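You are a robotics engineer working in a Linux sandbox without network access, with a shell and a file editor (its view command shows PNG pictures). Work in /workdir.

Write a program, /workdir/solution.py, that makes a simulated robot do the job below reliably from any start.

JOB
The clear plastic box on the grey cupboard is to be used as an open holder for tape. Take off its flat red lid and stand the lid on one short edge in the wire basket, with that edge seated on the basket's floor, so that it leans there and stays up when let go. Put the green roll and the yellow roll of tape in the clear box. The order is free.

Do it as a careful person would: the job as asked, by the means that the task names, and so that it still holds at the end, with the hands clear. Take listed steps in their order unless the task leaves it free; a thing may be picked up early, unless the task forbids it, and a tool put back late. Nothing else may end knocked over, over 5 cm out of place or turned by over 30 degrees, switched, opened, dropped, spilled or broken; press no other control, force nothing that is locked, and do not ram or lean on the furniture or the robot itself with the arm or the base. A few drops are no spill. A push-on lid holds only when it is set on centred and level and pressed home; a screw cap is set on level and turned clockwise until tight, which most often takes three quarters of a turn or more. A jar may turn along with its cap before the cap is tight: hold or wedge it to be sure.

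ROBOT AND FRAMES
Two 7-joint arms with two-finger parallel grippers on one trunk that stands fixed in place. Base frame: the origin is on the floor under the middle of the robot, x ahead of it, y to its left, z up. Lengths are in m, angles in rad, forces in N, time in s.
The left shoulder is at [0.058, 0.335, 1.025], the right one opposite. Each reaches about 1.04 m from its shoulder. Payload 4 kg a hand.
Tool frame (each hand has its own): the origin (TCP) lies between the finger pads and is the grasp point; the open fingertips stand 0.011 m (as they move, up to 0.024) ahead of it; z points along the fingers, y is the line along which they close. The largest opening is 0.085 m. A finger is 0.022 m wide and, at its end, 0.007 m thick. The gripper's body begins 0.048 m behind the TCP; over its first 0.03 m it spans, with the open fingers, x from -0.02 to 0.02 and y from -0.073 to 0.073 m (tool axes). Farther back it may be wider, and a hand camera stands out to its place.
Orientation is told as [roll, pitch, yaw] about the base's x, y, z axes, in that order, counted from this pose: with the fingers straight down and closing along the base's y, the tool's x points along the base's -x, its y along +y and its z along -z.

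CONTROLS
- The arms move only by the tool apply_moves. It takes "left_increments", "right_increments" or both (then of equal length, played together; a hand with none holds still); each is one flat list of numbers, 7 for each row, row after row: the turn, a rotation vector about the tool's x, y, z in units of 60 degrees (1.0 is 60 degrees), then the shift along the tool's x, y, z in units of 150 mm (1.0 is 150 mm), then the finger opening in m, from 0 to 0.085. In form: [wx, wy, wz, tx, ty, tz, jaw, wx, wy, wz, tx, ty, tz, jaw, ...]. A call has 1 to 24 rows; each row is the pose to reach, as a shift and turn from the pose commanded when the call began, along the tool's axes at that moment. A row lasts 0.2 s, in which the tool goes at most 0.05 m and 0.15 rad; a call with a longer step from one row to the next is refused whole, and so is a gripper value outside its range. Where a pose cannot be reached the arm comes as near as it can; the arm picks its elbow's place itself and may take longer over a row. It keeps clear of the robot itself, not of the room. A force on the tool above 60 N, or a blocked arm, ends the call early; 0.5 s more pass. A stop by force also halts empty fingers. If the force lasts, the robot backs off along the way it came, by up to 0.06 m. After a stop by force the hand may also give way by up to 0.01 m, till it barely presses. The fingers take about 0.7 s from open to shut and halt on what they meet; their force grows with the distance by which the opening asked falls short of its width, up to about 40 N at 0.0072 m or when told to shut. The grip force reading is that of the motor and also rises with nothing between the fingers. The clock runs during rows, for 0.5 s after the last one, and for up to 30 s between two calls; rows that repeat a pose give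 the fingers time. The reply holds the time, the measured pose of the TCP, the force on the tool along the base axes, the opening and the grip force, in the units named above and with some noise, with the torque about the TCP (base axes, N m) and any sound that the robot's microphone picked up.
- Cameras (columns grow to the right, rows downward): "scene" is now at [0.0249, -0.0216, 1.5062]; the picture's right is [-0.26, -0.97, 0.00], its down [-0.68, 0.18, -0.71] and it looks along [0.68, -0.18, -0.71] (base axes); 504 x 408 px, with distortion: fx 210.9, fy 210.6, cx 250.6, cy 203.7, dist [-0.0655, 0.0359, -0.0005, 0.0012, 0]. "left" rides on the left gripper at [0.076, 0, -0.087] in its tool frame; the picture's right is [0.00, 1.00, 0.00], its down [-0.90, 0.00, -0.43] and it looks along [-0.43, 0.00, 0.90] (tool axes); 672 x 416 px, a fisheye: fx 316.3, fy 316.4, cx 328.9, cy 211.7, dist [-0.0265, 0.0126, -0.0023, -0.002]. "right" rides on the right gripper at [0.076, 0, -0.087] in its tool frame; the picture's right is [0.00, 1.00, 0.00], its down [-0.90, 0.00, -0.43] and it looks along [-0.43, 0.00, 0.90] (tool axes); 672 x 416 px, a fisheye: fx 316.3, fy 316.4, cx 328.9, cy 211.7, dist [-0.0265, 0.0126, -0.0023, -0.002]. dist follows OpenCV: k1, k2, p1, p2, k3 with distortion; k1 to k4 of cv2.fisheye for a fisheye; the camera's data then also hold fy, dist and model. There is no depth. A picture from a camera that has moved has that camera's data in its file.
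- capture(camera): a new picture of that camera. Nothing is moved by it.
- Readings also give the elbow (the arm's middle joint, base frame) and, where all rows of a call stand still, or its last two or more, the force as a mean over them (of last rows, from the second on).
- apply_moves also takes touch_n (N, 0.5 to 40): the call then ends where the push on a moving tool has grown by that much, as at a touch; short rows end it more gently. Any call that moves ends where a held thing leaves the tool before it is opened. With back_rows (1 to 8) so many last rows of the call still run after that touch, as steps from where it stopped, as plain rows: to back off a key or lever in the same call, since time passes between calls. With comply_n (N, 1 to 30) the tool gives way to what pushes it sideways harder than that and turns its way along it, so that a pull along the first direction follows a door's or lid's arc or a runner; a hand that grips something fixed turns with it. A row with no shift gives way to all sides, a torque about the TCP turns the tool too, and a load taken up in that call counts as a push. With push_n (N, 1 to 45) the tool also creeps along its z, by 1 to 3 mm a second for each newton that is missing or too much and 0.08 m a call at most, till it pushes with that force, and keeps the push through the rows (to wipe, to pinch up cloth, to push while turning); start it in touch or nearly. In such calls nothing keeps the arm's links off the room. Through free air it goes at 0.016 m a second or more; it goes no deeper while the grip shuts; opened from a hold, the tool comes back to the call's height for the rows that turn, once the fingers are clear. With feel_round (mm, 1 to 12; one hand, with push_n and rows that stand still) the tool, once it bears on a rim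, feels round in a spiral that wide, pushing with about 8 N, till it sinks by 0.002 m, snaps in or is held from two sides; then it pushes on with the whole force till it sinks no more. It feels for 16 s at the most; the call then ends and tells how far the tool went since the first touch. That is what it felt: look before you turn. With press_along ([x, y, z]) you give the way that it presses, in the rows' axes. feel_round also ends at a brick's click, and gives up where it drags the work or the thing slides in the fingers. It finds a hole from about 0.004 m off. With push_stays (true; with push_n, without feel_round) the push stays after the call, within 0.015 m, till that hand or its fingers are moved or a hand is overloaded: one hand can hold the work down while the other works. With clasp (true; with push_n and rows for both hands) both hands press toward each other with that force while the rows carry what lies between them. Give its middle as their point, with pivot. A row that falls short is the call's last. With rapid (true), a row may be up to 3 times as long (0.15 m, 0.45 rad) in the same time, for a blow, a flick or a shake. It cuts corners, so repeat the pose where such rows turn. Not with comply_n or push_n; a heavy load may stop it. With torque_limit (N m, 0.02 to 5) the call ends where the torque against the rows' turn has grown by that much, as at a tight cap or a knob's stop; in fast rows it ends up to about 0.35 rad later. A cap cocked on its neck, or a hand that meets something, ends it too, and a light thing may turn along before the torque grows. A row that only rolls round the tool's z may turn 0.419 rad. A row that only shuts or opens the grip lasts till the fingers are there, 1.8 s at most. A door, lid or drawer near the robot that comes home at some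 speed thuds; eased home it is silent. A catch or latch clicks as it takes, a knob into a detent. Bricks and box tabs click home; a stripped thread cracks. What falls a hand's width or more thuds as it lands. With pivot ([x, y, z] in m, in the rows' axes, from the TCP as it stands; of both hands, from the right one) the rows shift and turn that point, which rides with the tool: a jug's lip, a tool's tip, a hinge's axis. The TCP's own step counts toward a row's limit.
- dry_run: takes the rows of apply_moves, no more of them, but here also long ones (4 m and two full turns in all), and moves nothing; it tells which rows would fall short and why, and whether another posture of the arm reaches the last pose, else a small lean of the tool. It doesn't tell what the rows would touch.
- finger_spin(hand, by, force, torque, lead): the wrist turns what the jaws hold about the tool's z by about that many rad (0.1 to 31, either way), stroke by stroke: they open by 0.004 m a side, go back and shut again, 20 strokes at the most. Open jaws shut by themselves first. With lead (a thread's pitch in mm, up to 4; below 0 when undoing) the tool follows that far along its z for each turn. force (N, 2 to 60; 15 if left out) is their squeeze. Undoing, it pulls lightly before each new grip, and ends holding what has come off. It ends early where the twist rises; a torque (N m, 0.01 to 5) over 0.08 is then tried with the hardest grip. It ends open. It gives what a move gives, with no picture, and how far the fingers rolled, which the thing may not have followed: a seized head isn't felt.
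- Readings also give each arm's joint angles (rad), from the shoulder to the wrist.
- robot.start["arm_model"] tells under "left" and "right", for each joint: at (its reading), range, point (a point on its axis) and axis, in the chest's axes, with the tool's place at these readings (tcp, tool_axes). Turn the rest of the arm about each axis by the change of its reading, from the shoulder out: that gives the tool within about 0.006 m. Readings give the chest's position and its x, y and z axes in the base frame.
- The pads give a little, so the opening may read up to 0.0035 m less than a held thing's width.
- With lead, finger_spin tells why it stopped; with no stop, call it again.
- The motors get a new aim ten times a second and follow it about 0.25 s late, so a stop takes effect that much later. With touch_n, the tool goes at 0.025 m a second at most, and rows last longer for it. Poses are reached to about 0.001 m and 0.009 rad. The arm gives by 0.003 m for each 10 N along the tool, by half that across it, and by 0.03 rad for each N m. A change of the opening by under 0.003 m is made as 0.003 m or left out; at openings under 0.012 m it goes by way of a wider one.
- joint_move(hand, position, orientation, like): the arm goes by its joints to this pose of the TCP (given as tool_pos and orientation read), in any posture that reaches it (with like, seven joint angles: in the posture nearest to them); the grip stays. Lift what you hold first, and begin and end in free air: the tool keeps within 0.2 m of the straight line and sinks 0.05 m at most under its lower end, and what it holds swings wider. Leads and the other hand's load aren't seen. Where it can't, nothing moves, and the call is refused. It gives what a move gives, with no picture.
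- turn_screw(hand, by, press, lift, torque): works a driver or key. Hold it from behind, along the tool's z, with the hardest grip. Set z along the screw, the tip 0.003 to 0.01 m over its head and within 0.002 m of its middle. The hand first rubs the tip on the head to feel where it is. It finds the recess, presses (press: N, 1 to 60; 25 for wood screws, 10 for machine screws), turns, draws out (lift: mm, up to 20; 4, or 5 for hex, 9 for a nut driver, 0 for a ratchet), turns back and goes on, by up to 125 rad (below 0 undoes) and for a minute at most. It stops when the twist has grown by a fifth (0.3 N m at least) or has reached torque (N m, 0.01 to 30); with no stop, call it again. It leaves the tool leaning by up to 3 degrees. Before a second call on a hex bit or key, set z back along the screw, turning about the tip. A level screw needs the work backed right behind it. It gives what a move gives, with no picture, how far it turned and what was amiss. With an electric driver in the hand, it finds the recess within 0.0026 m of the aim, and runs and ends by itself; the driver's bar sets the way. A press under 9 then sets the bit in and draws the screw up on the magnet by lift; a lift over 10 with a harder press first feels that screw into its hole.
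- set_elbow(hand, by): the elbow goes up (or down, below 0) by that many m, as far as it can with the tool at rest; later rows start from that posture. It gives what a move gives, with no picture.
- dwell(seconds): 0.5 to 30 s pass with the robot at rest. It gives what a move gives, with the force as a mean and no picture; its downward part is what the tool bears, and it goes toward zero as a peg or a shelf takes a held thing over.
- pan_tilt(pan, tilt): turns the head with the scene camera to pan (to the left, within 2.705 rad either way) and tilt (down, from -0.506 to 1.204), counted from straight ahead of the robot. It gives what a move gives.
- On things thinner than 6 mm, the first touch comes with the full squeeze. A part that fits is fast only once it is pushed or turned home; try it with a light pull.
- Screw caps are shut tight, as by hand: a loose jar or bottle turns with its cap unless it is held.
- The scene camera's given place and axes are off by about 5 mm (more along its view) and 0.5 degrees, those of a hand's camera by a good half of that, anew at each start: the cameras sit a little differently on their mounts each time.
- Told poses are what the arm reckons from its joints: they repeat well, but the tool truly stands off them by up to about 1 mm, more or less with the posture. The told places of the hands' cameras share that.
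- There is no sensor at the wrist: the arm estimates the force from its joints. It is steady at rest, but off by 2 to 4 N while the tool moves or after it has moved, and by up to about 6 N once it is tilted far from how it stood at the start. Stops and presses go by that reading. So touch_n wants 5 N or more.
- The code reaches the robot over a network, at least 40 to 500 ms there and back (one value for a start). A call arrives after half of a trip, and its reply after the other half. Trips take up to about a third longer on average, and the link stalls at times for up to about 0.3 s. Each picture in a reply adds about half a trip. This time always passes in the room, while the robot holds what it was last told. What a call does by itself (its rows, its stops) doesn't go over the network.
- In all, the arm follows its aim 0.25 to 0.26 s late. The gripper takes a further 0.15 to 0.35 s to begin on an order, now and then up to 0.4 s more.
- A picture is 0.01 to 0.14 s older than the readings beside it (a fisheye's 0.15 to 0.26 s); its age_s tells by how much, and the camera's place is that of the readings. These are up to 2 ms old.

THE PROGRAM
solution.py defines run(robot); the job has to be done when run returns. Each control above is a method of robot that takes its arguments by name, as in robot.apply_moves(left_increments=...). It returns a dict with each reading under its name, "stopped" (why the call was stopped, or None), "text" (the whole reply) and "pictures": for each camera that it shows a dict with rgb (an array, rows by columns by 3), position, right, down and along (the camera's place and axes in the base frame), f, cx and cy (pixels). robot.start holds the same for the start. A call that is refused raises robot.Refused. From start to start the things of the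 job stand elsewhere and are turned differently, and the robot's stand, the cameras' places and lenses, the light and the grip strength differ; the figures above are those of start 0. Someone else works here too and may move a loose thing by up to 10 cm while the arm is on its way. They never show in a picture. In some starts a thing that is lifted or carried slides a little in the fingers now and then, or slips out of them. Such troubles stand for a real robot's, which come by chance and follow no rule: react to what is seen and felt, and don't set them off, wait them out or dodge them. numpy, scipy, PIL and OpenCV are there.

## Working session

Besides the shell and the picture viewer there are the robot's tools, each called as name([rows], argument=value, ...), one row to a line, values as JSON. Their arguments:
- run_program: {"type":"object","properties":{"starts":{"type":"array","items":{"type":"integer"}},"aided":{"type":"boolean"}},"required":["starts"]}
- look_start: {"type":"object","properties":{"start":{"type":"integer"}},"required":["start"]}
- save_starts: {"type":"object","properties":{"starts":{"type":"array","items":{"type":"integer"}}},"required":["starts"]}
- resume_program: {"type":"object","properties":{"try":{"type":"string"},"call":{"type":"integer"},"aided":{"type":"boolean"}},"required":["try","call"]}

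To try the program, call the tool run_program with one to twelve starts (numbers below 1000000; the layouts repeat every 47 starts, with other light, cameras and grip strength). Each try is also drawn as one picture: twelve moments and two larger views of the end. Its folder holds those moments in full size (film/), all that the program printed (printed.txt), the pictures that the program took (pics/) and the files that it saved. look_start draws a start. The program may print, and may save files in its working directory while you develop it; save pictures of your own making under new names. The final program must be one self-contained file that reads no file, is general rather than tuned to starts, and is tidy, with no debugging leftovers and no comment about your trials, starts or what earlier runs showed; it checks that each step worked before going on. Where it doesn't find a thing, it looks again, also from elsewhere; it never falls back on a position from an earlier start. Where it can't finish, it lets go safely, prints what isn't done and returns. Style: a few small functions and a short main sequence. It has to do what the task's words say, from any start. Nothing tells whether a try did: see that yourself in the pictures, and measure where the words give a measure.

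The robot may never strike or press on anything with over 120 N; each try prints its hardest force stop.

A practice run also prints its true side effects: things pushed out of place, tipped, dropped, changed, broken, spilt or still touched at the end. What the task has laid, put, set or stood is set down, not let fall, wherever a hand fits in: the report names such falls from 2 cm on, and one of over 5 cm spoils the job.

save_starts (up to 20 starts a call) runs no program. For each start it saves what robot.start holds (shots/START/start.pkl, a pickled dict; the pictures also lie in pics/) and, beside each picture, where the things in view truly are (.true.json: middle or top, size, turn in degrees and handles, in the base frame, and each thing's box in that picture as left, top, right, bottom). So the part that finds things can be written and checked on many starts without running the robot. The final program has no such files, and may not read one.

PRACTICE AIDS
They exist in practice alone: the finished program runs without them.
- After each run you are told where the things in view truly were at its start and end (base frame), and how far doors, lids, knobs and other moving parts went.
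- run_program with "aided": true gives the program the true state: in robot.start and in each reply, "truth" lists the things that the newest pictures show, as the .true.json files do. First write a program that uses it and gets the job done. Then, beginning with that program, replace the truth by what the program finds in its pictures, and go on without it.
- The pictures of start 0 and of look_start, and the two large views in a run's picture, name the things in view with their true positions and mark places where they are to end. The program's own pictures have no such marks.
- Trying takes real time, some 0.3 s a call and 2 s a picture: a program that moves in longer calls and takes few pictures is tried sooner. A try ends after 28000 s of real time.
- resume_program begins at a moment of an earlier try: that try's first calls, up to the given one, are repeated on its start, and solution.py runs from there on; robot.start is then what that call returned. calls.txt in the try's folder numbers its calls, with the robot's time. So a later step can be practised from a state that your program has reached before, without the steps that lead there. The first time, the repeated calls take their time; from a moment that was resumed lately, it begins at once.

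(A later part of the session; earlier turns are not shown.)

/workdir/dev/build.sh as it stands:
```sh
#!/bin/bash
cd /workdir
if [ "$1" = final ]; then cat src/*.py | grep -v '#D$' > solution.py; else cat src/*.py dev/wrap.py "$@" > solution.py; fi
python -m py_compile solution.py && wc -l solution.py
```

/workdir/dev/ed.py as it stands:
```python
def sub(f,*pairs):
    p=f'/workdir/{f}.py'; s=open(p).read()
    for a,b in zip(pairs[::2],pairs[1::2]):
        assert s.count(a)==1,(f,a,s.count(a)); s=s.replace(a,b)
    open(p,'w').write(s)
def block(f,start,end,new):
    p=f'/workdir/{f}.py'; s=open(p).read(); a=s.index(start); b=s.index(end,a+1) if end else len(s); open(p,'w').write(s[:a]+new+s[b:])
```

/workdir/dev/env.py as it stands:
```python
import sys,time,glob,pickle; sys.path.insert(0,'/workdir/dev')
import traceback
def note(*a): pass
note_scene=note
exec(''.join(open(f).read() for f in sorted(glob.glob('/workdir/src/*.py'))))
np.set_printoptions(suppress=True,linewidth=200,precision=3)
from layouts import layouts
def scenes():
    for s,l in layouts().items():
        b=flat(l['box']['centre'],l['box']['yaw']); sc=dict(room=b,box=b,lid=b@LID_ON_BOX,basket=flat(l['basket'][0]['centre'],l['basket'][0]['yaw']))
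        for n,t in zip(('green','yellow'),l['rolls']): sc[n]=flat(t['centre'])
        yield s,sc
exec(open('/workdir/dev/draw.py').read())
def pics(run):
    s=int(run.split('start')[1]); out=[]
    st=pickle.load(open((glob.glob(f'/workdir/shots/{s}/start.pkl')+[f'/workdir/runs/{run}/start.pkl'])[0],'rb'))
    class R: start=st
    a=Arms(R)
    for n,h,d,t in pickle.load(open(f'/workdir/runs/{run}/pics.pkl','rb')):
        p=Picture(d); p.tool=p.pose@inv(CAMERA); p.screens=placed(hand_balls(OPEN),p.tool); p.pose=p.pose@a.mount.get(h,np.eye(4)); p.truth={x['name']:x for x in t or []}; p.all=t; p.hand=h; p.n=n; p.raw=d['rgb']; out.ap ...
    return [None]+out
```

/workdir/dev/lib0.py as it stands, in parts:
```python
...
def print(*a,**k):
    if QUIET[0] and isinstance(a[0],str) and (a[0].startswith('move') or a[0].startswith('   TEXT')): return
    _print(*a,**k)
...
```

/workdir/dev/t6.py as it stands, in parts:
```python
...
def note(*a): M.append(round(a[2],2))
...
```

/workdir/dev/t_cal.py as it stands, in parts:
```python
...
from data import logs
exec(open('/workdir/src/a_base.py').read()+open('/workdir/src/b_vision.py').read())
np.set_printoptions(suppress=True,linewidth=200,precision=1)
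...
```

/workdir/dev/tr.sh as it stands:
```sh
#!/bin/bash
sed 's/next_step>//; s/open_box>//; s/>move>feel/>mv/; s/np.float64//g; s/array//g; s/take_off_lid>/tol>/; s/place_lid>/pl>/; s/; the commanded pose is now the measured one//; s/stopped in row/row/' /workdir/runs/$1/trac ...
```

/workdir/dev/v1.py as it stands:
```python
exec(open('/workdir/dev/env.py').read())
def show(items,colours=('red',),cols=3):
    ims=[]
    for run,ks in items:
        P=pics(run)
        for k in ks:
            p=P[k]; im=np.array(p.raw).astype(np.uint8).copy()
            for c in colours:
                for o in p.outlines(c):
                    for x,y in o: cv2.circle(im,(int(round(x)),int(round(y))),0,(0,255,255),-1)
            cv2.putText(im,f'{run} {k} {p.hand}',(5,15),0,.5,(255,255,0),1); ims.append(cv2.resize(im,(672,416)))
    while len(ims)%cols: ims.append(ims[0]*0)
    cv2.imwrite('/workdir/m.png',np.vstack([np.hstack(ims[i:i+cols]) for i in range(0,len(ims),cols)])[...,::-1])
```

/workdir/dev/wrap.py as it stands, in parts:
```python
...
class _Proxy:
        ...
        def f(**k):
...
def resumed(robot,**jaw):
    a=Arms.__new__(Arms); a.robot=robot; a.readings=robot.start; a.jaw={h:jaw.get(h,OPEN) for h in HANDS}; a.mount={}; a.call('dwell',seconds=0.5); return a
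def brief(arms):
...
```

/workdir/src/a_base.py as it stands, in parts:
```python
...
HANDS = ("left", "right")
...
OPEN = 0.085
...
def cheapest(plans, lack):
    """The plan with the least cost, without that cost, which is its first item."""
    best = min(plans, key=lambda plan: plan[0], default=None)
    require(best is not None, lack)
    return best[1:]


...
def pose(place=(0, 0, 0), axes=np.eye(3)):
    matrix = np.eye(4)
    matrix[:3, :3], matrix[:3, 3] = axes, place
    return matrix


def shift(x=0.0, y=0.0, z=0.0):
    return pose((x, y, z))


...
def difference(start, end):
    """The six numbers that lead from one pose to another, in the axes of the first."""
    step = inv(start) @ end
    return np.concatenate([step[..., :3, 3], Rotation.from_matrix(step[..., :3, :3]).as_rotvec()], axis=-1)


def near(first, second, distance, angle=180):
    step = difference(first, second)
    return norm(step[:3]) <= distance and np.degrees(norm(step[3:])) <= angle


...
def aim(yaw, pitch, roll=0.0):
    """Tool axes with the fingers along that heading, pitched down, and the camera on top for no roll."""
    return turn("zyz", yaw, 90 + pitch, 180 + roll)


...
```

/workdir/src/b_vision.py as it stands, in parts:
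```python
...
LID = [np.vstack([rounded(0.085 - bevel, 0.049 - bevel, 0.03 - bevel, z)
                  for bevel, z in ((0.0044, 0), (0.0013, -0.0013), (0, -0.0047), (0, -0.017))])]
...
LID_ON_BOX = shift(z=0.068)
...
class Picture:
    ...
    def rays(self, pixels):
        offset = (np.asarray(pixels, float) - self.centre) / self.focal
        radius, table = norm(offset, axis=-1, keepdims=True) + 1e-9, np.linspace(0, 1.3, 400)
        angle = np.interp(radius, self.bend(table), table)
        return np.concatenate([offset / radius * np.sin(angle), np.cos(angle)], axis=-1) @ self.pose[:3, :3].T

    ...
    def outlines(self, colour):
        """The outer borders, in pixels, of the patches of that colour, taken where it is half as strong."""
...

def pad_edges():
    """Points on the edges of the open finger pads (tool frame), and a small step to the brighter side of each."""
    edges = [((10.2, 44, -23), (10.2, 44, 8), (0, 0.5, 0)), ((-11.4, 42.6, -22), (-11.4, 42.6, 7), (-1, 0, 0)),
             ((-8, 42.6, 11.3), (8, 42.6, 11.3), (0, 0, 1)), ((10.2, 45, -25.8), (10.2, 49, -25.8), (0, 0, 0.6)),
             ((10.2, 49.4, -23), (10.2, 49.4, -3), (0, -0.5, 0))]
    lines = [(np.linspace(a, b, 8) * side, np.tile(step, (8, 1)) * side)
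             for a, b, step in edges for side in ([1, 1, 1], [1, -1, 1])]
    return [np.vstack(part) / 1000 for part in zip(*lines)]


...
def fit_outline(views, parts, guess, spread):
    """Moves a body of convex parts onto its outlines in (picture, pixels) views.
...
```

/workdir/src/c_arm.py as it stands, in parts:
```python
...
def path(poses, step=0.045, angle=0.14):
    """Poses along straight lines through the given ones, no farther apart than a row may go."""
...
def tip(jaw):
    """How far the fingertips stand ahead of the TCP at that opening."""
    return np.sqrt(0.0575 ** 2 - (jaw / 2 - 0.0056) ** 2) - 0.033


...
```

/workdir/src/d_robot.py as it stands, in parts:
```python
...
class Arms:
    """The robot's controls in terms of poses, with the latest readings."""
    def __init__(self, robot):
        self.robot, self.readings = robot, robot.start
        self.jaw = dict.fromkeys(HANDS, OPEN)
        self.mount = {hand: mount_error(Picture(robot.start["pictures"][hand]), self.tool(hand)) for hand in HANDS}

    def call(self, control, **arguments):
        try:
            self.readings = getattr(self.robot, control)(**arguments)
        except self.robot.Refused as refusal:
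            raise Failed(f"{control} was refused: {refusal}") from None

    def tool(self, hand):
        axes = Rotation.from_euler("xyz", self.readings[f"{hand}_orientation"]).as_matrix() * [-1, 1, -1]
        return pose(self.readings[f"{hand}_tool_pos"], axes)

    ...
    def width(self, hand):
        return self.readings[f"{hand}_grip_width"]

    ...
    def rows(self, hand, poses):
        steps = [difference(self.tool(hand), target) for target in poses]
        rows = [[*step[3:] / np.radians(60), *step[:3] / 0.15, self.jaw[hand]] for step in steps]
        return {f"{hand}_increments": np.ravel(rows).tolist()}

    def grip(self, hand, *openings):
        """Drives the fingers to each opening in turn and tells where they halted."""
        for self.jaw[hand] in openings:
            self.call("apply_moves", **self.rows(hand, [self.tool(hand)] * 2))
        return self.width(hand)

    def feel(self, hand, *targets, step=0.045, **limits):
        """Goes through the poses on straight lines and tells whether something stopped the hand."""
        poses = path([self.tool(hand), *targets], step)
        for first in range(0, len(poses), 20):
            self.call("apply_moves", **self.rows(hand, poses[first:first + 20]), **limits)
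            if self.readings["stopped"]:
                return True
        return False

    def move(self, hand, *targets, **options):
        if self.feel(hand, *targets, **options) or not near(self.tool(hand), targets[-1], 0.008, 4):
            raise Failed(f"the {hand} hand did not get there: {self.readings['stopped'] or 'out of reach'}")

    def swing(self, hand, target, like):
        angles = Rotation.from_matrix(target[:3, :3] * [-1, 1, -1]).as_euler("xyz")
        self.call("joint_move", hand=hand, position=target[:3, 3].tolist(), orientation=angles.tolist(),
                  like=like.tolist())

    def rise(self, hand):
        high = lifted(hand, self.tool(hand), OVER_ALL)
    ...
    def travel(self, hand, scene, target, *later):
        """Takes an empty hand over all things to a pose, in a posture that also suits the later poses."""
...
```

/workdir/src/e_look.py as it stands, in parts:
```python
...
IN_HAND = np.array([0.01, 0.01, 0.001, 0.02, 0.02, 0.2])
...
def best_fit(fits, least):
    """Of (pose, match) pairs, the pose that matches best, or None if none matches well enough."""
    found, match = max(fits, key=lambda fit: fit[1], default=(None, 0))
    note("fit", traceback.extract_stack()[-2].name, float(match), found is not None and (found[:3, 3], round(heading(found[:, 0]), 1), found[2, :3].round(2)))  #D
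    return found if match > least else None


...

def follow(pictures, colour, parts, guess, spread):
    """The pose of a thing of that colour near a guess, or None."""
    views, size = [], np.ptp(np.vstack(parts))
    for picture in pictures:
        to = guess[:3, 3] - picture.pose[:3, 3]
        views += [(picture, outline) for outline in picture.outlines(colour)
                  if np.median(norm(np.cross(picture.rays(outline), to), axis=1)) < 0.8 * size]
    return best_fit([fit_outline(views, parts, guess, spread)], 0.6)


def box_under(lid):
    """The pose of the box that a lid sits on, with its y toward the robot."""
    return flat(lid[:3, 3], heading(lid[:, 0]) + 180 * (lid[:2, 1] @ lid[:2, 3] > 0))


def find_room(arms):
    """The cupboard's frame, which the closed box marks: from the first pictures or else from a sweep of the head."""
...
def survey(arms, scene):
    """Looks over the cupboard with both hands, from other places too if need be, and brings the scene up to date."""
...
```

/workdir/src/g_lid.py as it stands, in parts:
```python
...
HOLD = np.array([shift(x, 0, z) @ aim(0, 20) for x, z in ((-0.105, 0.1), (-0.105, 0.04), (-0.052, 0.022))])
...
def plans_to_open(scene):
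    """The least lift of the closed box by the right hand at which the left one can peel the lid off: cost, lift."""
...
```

View /workdir/m.png

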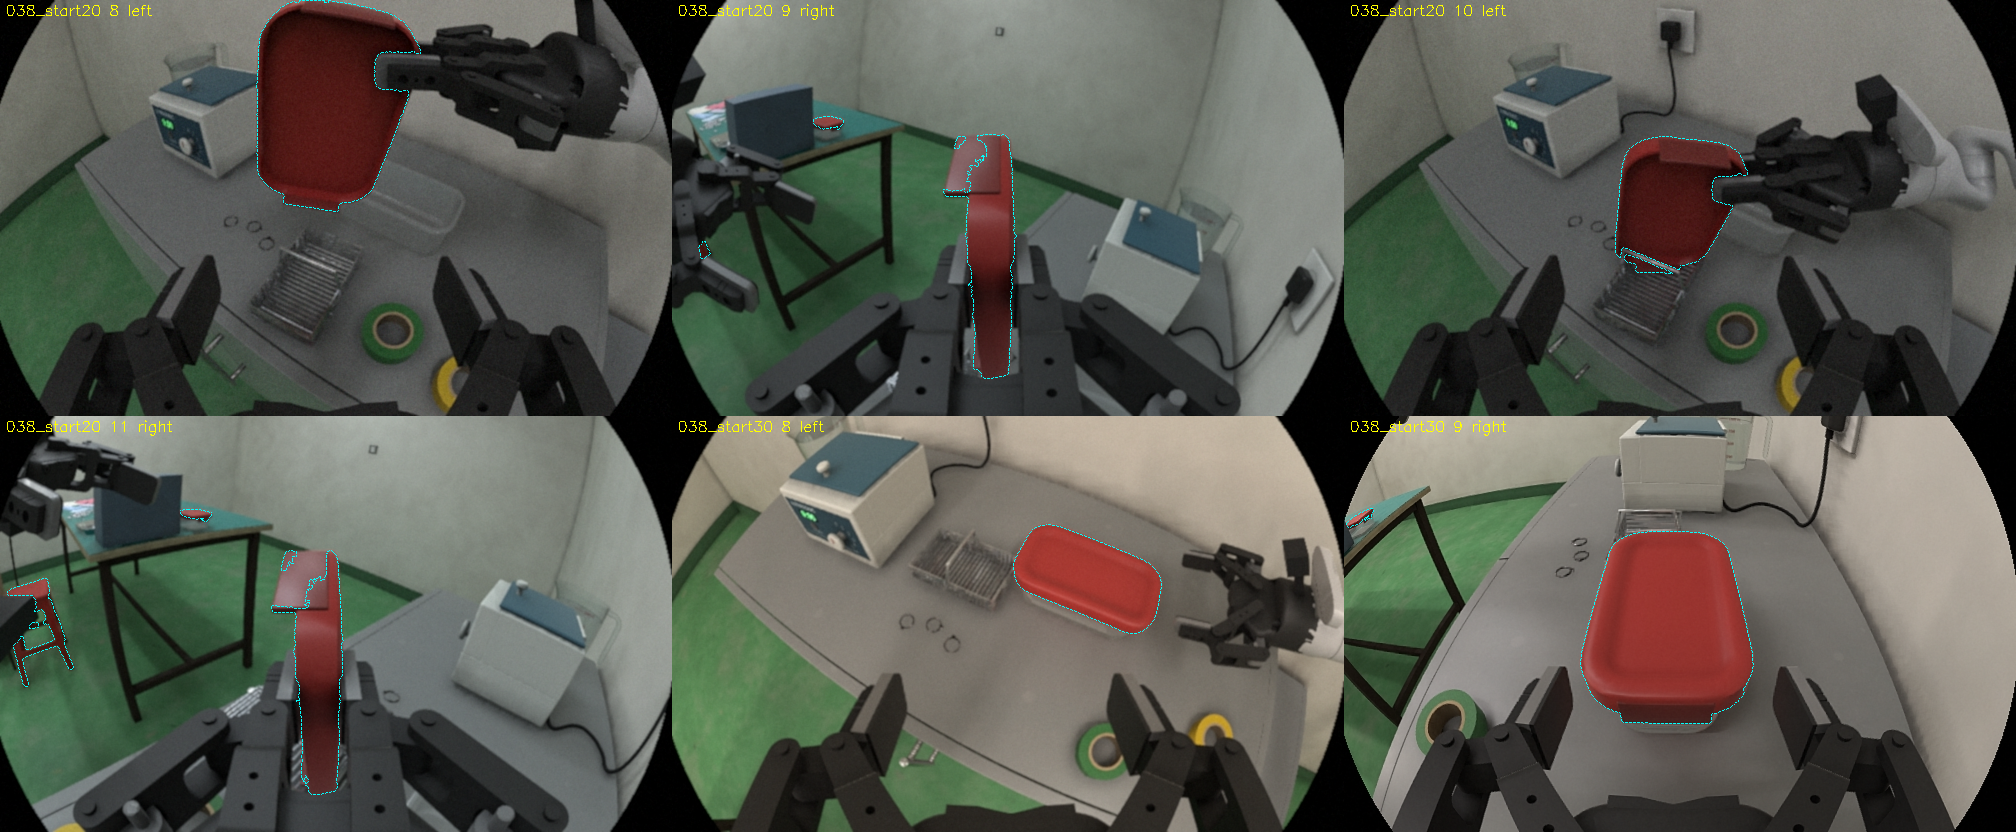

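```bash
cd /workdir && python - <<'E'
exec(open('dev/ed.py').read())
sub('src/d_robot','''        self.jaw = dict.fromkeys(HANDS, OPEN)
''','''        self.jaw, self.ordered = dict.fromkeys(HANDS, OPEN), {hand: self.tool(hand) for hand in HANDS}
''','steps = [difference(self.tool(hand), target) for target in poses]','steps = [difference(self.ordered[hand], target) for target in poses]',
'[self.tool(hand)] * 2','[self.ordered[hand]] * 2',
'poses = path([self.tool(hand), *targets], step)','poses = path([self.ordered[hand], *targets], step)',
'''        for first in range(0, len(poses), 20):
            self.call("apply_moves", **self.rows(hand, poses[first:first + 20]), **limits)
''','''        for part in np.array_split(poses, -(-len(poses) // 22)):
            self.call("apply_moves", **self.rows(hand, part), **limits)
            arrived = not self.readings["stopped"] and near(part[-1], self.tool(hand), 0.012, 5)
            self.ordered[hand] = part[-1] if arrived else self.tool(hand)
''','''                  like=like.tolist())
''','''                  like=like.tolist())
        self.ordered[hand] = target if near(target, self.tool(hand), 0.003, 1) else self.tool(hand)
''')
block('src/e_look','def follow(','def box_under','''def follow(pictures, colour, parts, guess, spread):
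    """The pose of a thing of that colour near a guess, or None."""
    views, size = [], np.ptp(np.vstack(parts))
    for picture in pictures:
        to = guess[:3, 3] - picture.pose[:3, 3]
        close = [outline for outline in picture.outlines(colour)
                 if np.median(norm(np.cross(picture.rays(outline), to), axis=1)) < 0.8 * size]
        views += [(picture, outline) for outline in sorted(close, key=area)[-1:]]
    return best_fit([fit_outline(views, parts, guess, spread)], 0.5)


''')
sub('src/b_vision','def pad_edges():','''def area(outline):
    return cv2.contourArea(outline.astype(np.float32))


def pad_edges():''')
sub('dev/wrap',"a.call('dwell',seconds=0.5); return a","a.call('dwell',seconds=1.5); a.ordered={h:a.tool(h) for h in HANDS}; return a")
E
cat > dev/x4.py <<'E'
def _run(robot):
    arms=Arms(robot); scene={"room":find_room(arms)}; survey(arms,scene); box=scene['box']; lift,=cheapest(plans_to_open(scene),'x')
    arms.travel("right",scene,*box@HOLD); lid=follow([arms.picture(h) for h in HANDS],'red',LID,box@LID_ON_BOX,IN_HAND); box=box_under(lid)
    arms.move("right",*box@HOLD[1:],step=0.005); arms.grip("right",0)
    F=lambda h:np.array(arms.readings[h+'_wrist_force'])
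    P=lambda y,z=0,pitch=0: shift(0,y,z-0.0085)@aim(-90,pitch,-90)@shift(z=-tip(0.017))
    def rel():
        t=TEST['truth']; d=(np.array(t['lid']['centre'])-t['store box']['centre'])@box[:3,:3]*1e3; return f"{d[1]:.0f},{d[2]-29:.0f}t{t['lid']['tilt']}"
    arms.grip("left",0.03); first=True
    for depth in TRIALS:
        arms.move('right',lift@box@HOLD[2],step=0.01); lid=lift@box@LID_ON_BOX
        if first: arms.travel("left",scene,lid@P(0.065),lid@P(0.042))
        else: arms.move('left',lid@P(0.1,0.03),lid@P(0.065))
        first=False
        lid=follow([arms.picture('left')],'red',LID,lid,IN_HAND); T=TEST['truth']['lid']
        e=(lid[:3,3]-T['centre'])@box[:3,:3]*1e3-[0,0,8.5]
        arms.move("left",lid@P(0.049-depth/1e3),step=0.004); w=arms.grip('left',0); F0=F('left'); out=[]
        true=49-((arms.tool('left')@[0,0,tip(0.017),1])[:3]-TEST['truth']['lid']['centre'])@box[:3,1]*1e3
        err=difference(arms.ordered['left'],arms.tool('left'))[:3]*1e3
        for z in (6,12,18,24,30,36):
            if arms.width('left')<0.01: break
            arms.feel('left',lid@P(0.049-depth/1e3+min(z/4e3,0.004),z/1e3),step=0.003); f=(F('left')-F0)@box[:3,:3]
            out.append(f"[{f[1]:.0f},{f[2]:.0f}N {rel()}{' '+arms.readings['heard'] if 'heard' in arms.readings else ''}]")
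            if z>=24 and f[2]>-4: break
        note('RES',depth,'true',round(true,1),'vis',e.round(1),'ctl',err.round(1),w,*out,arms.width('left'),'boxtilt',TEST['truth']['store box']['tilt'])
        arms.feel('left',lid@P(0.049-depth/1e3,0.02),lid@P(0.049-depth/1e3,0.002),step=0.003,touch_n=12)
        arms.grip('left',0.03); arms.feel('left',lid@P(0.08),step=0.01); arms.feel('right',box@HOLD[2],step=0.005); arms.grip('right',OPEN)
        top=box@LID_ON_BOX@aim(-90,45,-90)@shift(z=-tip(0)); arms.grip('left',0)
        arms.feel('left',lid@P(0.08,0.04),shift(z=0.05)@top,shift(z=0.015)@top); arms.feel('left',shift(z=-0.02)@top,step=0.002,touch_n=30); note('RES press',rel(),arms.readings.get('heard'))
        arms.feel('left',shift(z=0.05)@top,lid@P(0.1,0.04)); arms.grip('left',0.03); arms.grip('right',0)
TRIALS=[5,4.5,5.5,6,4,6.5,3.5,3]
E
dev/build.sh dev/x4.py
```

```text
1238 solution.py
```

run_program(starts=[2,7,30], aided=true)

```text
start 2: the program ran to its end; ended at 98 s after 45 calls; force stops 0; side effects: store box is still touched; store box/cap does not stay where it was left; picture: runs/039_start2/film.png
truly, at the start (base frame, m): store box middle [0.777, -0.028, 0.83], turned 41.0 degrees; lid middle [0.777, -0.028, 0.859], turned 41.0 degrees; wire basket middle [0.961, 0.015, 0.83], turned 94.0 degrees; insulating tape middle [0.62, 0.018, 0.809], turned -17.0 degrees; insulating tape middle [0.538, -0.137, 0.809], turned -170.0 degrees
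truly, at the end (base frame, m): store box middle [0.801, 0.011, 0.847], turned 36.0 degrees; lid middle [0.929, 0.088, 0.863], turned -161.0 degrees; wire basket middle [0.966, 0.016, 0.83], turned 91.0 degrees; insulating tape middle [0.62, 0.018, 0.809], turned -17.0 degrees; insulating tape middle [0.538, -0.137, 0.809], turned -170.0 degrees; buffed ring middle [0.778, 0.141, 0.801], turned 151.0 degrees; buffed ring middle [0.811, 0.155, 0.801], turned 51.0 degrees; buffed ring middle [0.829, 0.187, 0.801], turned -49.0 degrees; cleaner timer dial middle [0.95, 0.246, 0.862], turned to 0.0 degrees (shut 0.0, open 150.0); ultrasonic cleaner cord middle [1.087, 0.032, 0.836]; cleaner lid middle [1.04, 0.203, 0.926], turned to -0.0 degrees (shut 0.0, open 105.0); ultrasonic cleaner plug middle [1.103, -0.021, 0.98], turned -139.0 degrees; ultrasonic cleaner middle [1.034, 0.209, 0.861], turned -139.0 degrees
truly, parts that move: cleaner timer dial turns from 0 (shut) to 150 (open) degrees: 0 at the start, 0 to 0 on the way, 0 at the end; cleaner lid turns from 0 (shut) to 105 (open) degrees: -0 at the start, -0 to -0 on the way, -0 at the end; cleaner start key slides from 0 (shut) to 2 (open) mm: -0 at the start, -0 to -0 on the way, -0 at the end; right low cupboard door turns from 0 (shut) to 108 (open) degrees: 0 at the start, 0 to 0 on the way, 0 at the end
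EXC Failed('the right hand did not get there: stopped in row 5 (right hand): the held thing left the tool; the commanded pose is now the measured one')

start 7: the program ran to its end; ended at 362 s after 182 calls; force stops 0; side effects: store box is still touched; picture: runs/039_start7/film.png
truly, at the start (base frame, m): store box middle [0.8, -0.098, 0.83], turned 39.0 degrees; lid middle [0.8, -0.098, 0.859], turned 39.0 degrees; wire basket middle [0.922, -0.018, 0.83], turned 129.0 degrees; insulating tape middle [0.644, -0.02, 0.809], turned -10.0 degrees; insulating tape middle [0.537, -0.09, 0.809], turned -110.0 degrees
truly, at the end (base frame, m): store box middle [0.808, -0.095, 0.83], turned 39.0 degrees; lid middle [0.811, -0.099, 0.866], turned 39.0 degrees; wire basket middle [0.922, -0.018, 0.83], turned 129.0 degrees; insulating tape middle [0.644, -0.02, 0.809], turned -10.0 degrees; insulating tape middle [0.537, -0.09, 0.809], turned -110.0 degrees; buffed ring middle [0.806, 0.071, 0.801], turned 149.0 degrees; buffed ring middle [0.839, 0.083, 0.801], turned 49.0 degrees; buffed ring middle [0.858, 0.115, 0.801], turned -51.0 degrees; cleaner timer dial middle [0.98, 0.171, 0.862], turned to 0.0 degrees (shut 0.0, open 150.0); ultrasonic cleaner cord middle [1.111, -0.047, 0.836]; cleaner lid middle [1.069, 0.125, 0.926], turned to -0.0 degrees (shut 0.0, open 105.0); ultrasonic cleaner middle [1.064, 0.132, 0.861], turned -141.0 degrees; ultrasonic cleaner plug middle [1.125, -0.101, 0.98], turned -141.0 degrees
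truly, parts that move: cleaner timer dial turns from 0 (shut) to 150 (open) degrees: 0 at the start, 0 to 0 on the way, 0 at the end; cleaner lid turns from 0 (shut) to 105 (open) degrees: -0 at the start, -0 to -0 on the way, -0 at the end; cleaner start key slides from 0 (shut) to 2 (open) mm: -0 at the start, -0 to -0 on the way, -0 at the end; right low cupboard door turns from 0 (shut) to 108 (open) degrees: 0 at the start, 0 to 0 on the way, 0 at the end

start 30: the program ran to its end; ended at 102 s after 47 calls; force stops 0; side effects: store box is still touched; picture: runs/039_start30/film.png
truly, at the start (base frame, m): store box middle [0.831, -0.104, 0.83], turned 40.0 degrees; lid middle [0.831, -0.104, 0.859], turned 40.0 degrees; wire basket middle [0.926, 0.017, 0.83], turned -140.0 degrees; insulating tape middle [0.65, -0.04, 0.809], turned -151.0 degrees; insulating tape middle [0.59, -0.174, 0.809], turned 155.0 degrees
truly, at the end (base frame, m): store box middle [0.846, -0.121, 0.878], turned 35.0 degrees; lid middle [0.854, -0.132, 0.913], turned 34.0 degrees; wire basket middle [0.926, 0.017, 0.83], turned -140.0 degrees; insulating tape middle [0.65, -0.04, 0.809], turned -151.0 degrees; insulating tape middle [0.59, -0.174, 0.809], turned 155.0 degrees; buffed ring middle [0.869, 0.078, 0.801], turned 50.0 degrees; buffed ring middle [0.888, 0.11, 0.801], turned -50.0 degrees; cleaner timer dial middle [1.01, 0.166, 0.862], turned to 0.0 degrees (shut 0.0, open 150.0); ultrasonic cleaner cord middle [1.142, -0.052, 0.836]; ultrasonic cleaner middle [1.094, 0.127, 0.861], turned -140.0 degrees; cleaner lid middle [1.099, 0.121, 0.926], turned to -0.0 degrees (shut 0.0, open 105.0); ultrasonic cleaner plug middle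 [1.157, -0.105, 0.98], turned -140.0 degrees
truly, parts that move: cleaner lid turns from 0 (shut) to 105 (open) degrees: -0 at the start, -0 to -0 on the way, -0 at the end; cleaner timer dial turns from 0 (shut) to 150 (open) degrees: 0 at the start, 0 to 0 on the way, 0 at the end; cleaner start key slides from 0 (shut) to 2 (open) mm: -0 at the start, -0 to -0 on the way, -0 at the end; right low cupboard door turns from 0 (shut) to 108 (open) degrees: 0 at the start, 0 to 0 on the way, 0 at the end
EXC Failed('the left hand did not get there: out of reach')
```

```bash
cd /workdir && for s in 2 7 30; do echo == $s; grep -h "RES\|Error\|Failed" runs/039_start$s/trace.txt | cut -c3-260; done
```

```text
== 2
RES 5 true 7.6 vis [ 0.8 -2.2 -0.1] ctl [0.  0.  0.3] 0.017 [-2,-7N 0,0t0] [-3,-9N 0,0t1] [-7,-12N -1,0t1] [-4,-13N -1,3t1 pop] [-6,-16N 1,4t1] [-6,-16N 1,3t1] 0.017 boxtilt 4
RES press -1,1t0 None
  raise Failed(f"the {hand} hand did not get there: {self.readings['stopped'] or 'out of reach'}")
un_path>.Failed: the right hand did not get there: stopped in row 5 (right hand): the held thing left the tool; the commanded pose is now the measured one
== 7
RES 5 true 5.5 vis [-2.2 -0.1  0.9] ctl [0.2 0.2 0.4] 0.017 [-2,-4N -1,0t0] [-4,-8N 0,0t1] [-5,-11N -1,0t1] [-1,-0N 4,23t1 pop] 0.017 boxtilt 0
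RES press -1,1t0 None
RES 4.5 true 5.0 vis [-0.9  0.   0.2] ctl [-1.2  0.9  0.5] 0.017 [-2,-2N 0,4t1] [-2,-5N 1,6t1] [-4,-7N 0,7t3] [-3,-8N 0,8t4] [-0,0N 3,27t5] 0.017 boxtilt 0
RES press -4,7t9 None
RES 5.5 true -16.8 vis [-2.8 22.2  4.4] ctl [ 1.1 -0.2 -0. ] 0.0 0.0 boxtilt 0
RES press -4,7t9 None
RES 6 true 5.2 vis [-1.8  1.1  0.9] ctl [-0.7  0.4  0.3] 0.017 [-1,-3N 1,4t1] [-2,-7N 1,4t1] [-3,-9N 1,5t2] [-4,-11N 1,5t2] [-4,-13N 1,6t3] [-4,-14N -0,7t4] 0.017 boxtilt 6
RES press -1,5t4 None
RES 4 true 4.0 vis [-2.   0.3  0.7] ctl [-0.   0.2  0.4] 0.017 [-0,-0N 1,7t0] [1,-0N 3,13t0] [-0,-1N 4,19t0] [-0,0N 4,26t0] 0.017 boxtilt 0
RES press -1,1t0 None
RES 6.5 true 6.1 vis [-2.4  0.3  0.3] ctl [-0.4  0.3 -0.1] 0.017 [-1,-3N 1,4t0] [-2,-8N 0,5t1] [-3,-11N 1,5t1] [-3,-13N -0,4t2] [-3,-13N -0,4t2] [-4,-13N 1,6t3] 0.017 boxtilt 5
RES press -8,6t10 None
RES 3.5 true -24.6 vis [-3.7 28.1  2. ] ctl [ 0.1 -0.2 -0.1] 0.0 0.0 boxtilt 0
RES press -7,6t10 None
RES 3 true -18.6 vis [-2.4 22.1  4.1] ctl [ 0.4 -0.7  0.4] 0.0 0.0 boxtilt 0
RES press -7,6t10 None
== 30
RES 5 true 4.5 vis [-0.5  0.1  0. ] ctl [ 0.1 -0.  -0.4] 0.017 [-2,-5N 0,0t0] [-3,-9N 0,0t1] [-4,-11N 0,0t1] [-1,-1N 4,23t1 pop] 0.017 boxtilt 0
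RES press -11,6t10 None
  raise Failed(f"the {hand} hand did not get there: {self.readings['stopped'] or 'out of reach'}")
un_path>.Failed: the left hand did not get there: out of reach
```

```bash
cd /workdir && dev/tr.sh 039_start2 200 | sed -n '/RES 5/,$p' | head -50; ls runs/039_start2/film runs/038_start22/film; grep -n "" runs/038_start22/calls.txt | sed -n '166,171p' | cut -c1-300
```

```text
# RES 5 true 7.6 vis [ 0.8 -2.2 -0.1] ctl [0.  0.  0.3] 0.017 [-2,-7N 0,0t0] [-3,-9N 0,0t1] [-7,-12N -1,0t1] [-4,-13N -1,3t1 pop] [-6,-16N 1,4t1] [-6,-16N 1,3t1] 0.017 boxtilt 4
34 t70.4 _run>feel left p[0.7319,0.0192,0.9181] F[-0.6,-0.6,-10.6] w0.0168 g38.8
     = store box [0.779, -0.027, 0.887] y41.0 t3 [0.851, 0.922]
     = lid [0.777, -0.028, 0.921] y40.0 t3 [0.91, 0.932]
35 t72.3 _run>grip left p[0.7316,0.0189,0.9174] F[-2.5,-1.3,-4.7] w0.0299 g2.0
     = store box [0.778, -0.028, 0.879] y41.0 t3 [0.844, 0.914]
     = lid [0.777, -0.029, 0.91] y41.0 t2 [0.898, 0.923]
36 t73.8 _run>feel left p[0.7065,0.0444,0.905] F[-1.9,-1.8,-1.1] w0.0296 g0.0
     = store box [0.778, -0.028, 0.877] y41.0 t3 [0.843, 0.911]
     = lid [0.777, -0.029, 0.907] y41.0 t3 [0.895, 0.92]
37 t76.5 _run>feel right p[0.7386,-0.0616,0.823] F[0.6,-2.3,1.9] w0.0777 g38.4
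     = store box [0.778, -0.027, 0.833] y41.0 t3 [0.799, 0.867]
     = lid [0.777, -0.028, 0.864] y41.0 t3 [0.851, 0.876]
38 t77.8 _run>grip right p[0.7382,-0.0617,0.8218] F[-0.5,-0.9,0.0] w0.0853 g0.0
     = store box [0.778, -0.028, 0.83] y41.0 t0 [0.8, 0.861]
     = lid [0.777, -0.028, 0.861] y41.0 t0 [0.852, 0.869]
39 t79.5 _run>grip left p[0.7062,0.0435,0.9044] F[-2.8,-1.3,-0.8] w0.0 g31.5
40 t83.5 _run>feel left p[0.7664,-0.0165,0.9041] F[-1.7,-1.2,-1.3] w0.0 g31.4
41 t87.8 _run>feel left p[0.7674,-0.0175,0.8847] F[-5.9,1.8,15.5] w0.0 g31.7
     = lid [0.779, -0.029, 0.86] y41.0 t0 [0.852, 0.869]
# RES press -1,1t0 None
42 t91.9 _run>feel left p[0.6921,0.0596,0.9275] F[-3.2,-0.5,-0.5] w0.0 g31.5
     = lid [0.777, -0.027, 0.861] y41.0 t0 [0.852, 0.869]
43 t93.6 _run>grip left p[0.6921,0.0595,0.9273] F[-4.0,-0.8,-0.4] w0.0299 g0.1
44 t95.5 _run>grip right p[0.7381,-0.0619,0.822] F[0.3,-0.9,-0.4] w0.0777 g38.0
45 t97.7 _run>mv right p[0.7386,-0.0616,0.8668] F[0.0,-2.4,0.0] w0.0612 g2.1 STOP row 5 (right hand): the held thing left the tool X{'stopped in row 5 (right hand)': 'the held thing left the tool; the
     = store box [0.823, 0.028, 0.876] y34.0 t51 [0.791, 0.961]
     = lid [0.933, 0.093, 0.868] y-162.0 t133 [0.799, 0.937]
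     = wire basket [0.966, 0.016, 0.83] y91.0 t0 [0.8, 0.86]
Traceback (most recent call last):
  File "solution.py", line 1199, in run
    try: _setup(robot); _run(_Proxy(robot))
                        ~~~~^^^^^^^^^^^^^^^
  File "solution.py", line 1218, in _run
    arms.move('right',lift@box@HOLD[2],step=0.01); lid=lift@box@LID_ON_BOX
    ~~~~~~~~~^^^^^^^^^^^^^^^^^^^^^^^^^^^^^^^^^^^^
  File "solution.py", line 516, in move
    raise Failed(f"the {hand} hand did not get there: {self.readings['stopped'] or 'out of reach'}")
<run_path>.Failed: the right hand did not get there: row 5 (right hand): the held thing left the tool
# cpu 3.346
runs/038_start22/film:
00_0s.png
01_29s.png
02_51s.png
03_75s.png
04_102s.png
05_128s.png
06_156s.png
07_198s.png
08_257s.png
09_325s.png
10_386s.png
11_474s.png

runs/039_start2/film:
00_0s.png
01_9s.png
02_23s.png
03_32s.png
04_40s.png
05_54s.png
06_59s.png
07_70s.png
08_76s.png
09_84s.png
10_98s.png
11_98s.png
166:166 340.5 s apply_moves
167:167 342.1 s apply_moves
168:168 343.6 s apply_moves
169:169 344.5 s apply_moves
170:170 345.5 s apply_moves
171:171 347.2 s apply_moves
```

View /workdir/runs/039_start2/film.png

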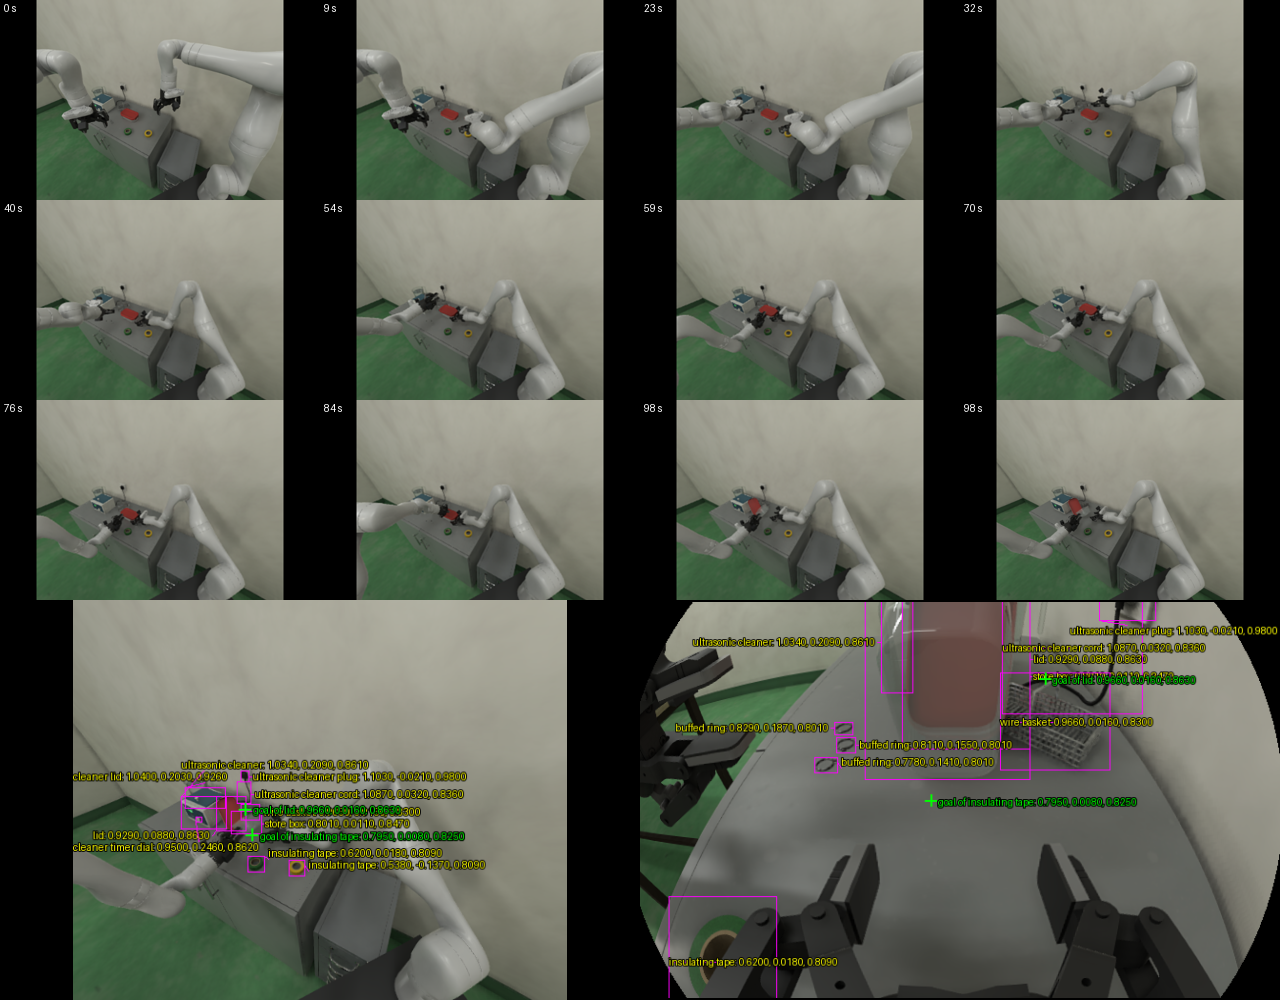

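```bash
cd /workdir && Q=1 dev/tr.sh 038_start1 230 | sed -n '/^66 /,$p' | head -34; python - <<'E'
exec(open('/workdir/dev/v1.py').read())
P=pics('038_start2'); print(len(P))
show([('038_start2',[len(P)-6,len(P)-5,len(P)-4,len(P)-3]),('038_start22',[28,29])],('green','yellow'))
E
```

```text
66 t154.5 shove>travel>swing left p[0.6242,0.4176,1.049] F[-0.4,1.1,-1.3] w0.0853 g0.1 q[0.4,0.9,0.2,1.2,-2.1,-1.6,1.0]
67 t155.9 shove>travel>mv left p[0.6241,0.4181,0.9001] F[-1.6,0.6,-1.0] w0.0853 g0.1 q[0.4,1.1,0.1,1.3,-2.1,-1.5,0.8]
68 t160.4 shove>mv left p[0.623,0.4486,0.8292] F[-1.2,1.5,-1.5] w0.0853 g0.0 q[0.4,1.2,0.2,1.3,-2.1,-1.4,0.7]
69 t162.1 shove>mv left p[0.6235,0.471,0.8217] F[-1.6,-2.2,-0.4] w0.0853 g0.1 q[0.3,1.2,0.2,1.3,-2.1,-1.3,0.7]
70 t164.0 shove>grip left p[0.6235,0.471,0.8222] F[-1.4,-2.1,-0.4] w0.0775 g33.4 q[0.3,1.2,0.2,1.3,-2.1,-1.3,0.7]
71 t166.6 shove>mv left p[0.5874,0.4744,0.822] F[0.1,0.7,-3.7] w0.0775 g33.2 q[0.5,1.1,0.3,1.8,-1.7,-1.0,0.3]
     = store box [0.605, 0.523, 0.83] y69.0 t0 [0.8, 0.861]
     = lid [0.605, 0.523, 0.86] y69.0 t0 [0.851, 0.868]
72 t167.8 shove>grip left p[0.5875,0.4744,0.822] F[0.0,0.6,-2.9] w0.0853 g0.1 q[0.5,1.1,0.3,1.8,-1.7,-1.0,0.3]
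73 t170.4 shove>mv left p[0.5677,0.425,0.8996] F[0.9,2.5,-1.8] w0.0853 g0.0 q[0.6,0.9,0.2,1.9,-1.8,-1.1,0.4]
74 t171.9 shove>rise>mv left p[0.5681,0.424,1.0506] F[1.0,3.1,-1.8] w0.0853 g0.0 q[0.6,0.6,0.2,1.8,-1.9,-1.3,0.8]
75 t172.9 shove>grip left p[0.5681,0.424,1.0501] F[0.9,3.0,-1.7] w0.0853 g0.0 q[0.6,0.6,0.2,1.8,-1.9,-1.3,0.8]
76 joint_move survey>look_at>travel>swing REFUSED it found no way there; nothing moved
# TROUBLE joint_move was refused: it found no way there; nothing moved
77 t173.9 let_go>feel left p[0.5681,0.424,1.0502] F[0.9,3.1,-1.7] w0.0853 g0.0 q[0.6,0.6,0.2,1.8,-1.9,-1.3,0.8]
78 t174.9 let_go>grip left p[0.5681,0.424,1.0502] F[0.9,3.1,-1.7] w0.0853 g0.1 q[0.6,0.6,0.2,1.8,-1.9,-1.3,0.8]
79 t175.7 let_go>feel right p[0.4681,-0.0046,1.1475] F[-0.1,0.0,-0.5] w0.0853 g0.0 q[0.7,0.3,-0.0,1.3,0.0,1.2,-0.0]
80 t176.7 let_go>grip right p[0.4681,-0.0046,1.1475] F[-0.1,-0.1,-0.4] w0.0853 g0.0 q[0.7,0.3,-0.0,1.3,0.0,1.2,-0.0]
81 joint_move survey>look_at>travel>swing REFUSED it found no way there; nothing moved
# TROUBLE joint_move was refused: it found no way there; nothing moved
82 t177.6 let_go>feel left p[0.5681,0.424,1.0502] F[0.9,3.1,-1.8] w0.0853 g0.0 q[0.6,0.6,0.2,1.8,-1.9,-1.3,0.8]
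83 t178.5 let_go>grip left p[0.5681,0.424,1.0502] F[0.9,3.1,-1.8] w0.0853 g0.1 q[0.6,0.6,0.2,1.8,-1.9,-1.3,0.8]
84 t179.3 let_go>feel right p[0.4681,-0.0046,1.1475] F[-0.2,-0.2,-0.4] w0.0853 g0.0 q[0.7,0.3,-0.0,1.3,0.0,1.2,-0.0]
85 t180.3 let_go>grip right p[0.4681,-0.0046,1.1475] F[-0.1,0.0,-0.3] w0.0853 g0.1 q[0.7,0.3,-0.0,1.3,0.0,1.2,-0.0]
# cpu 7.516
37
```

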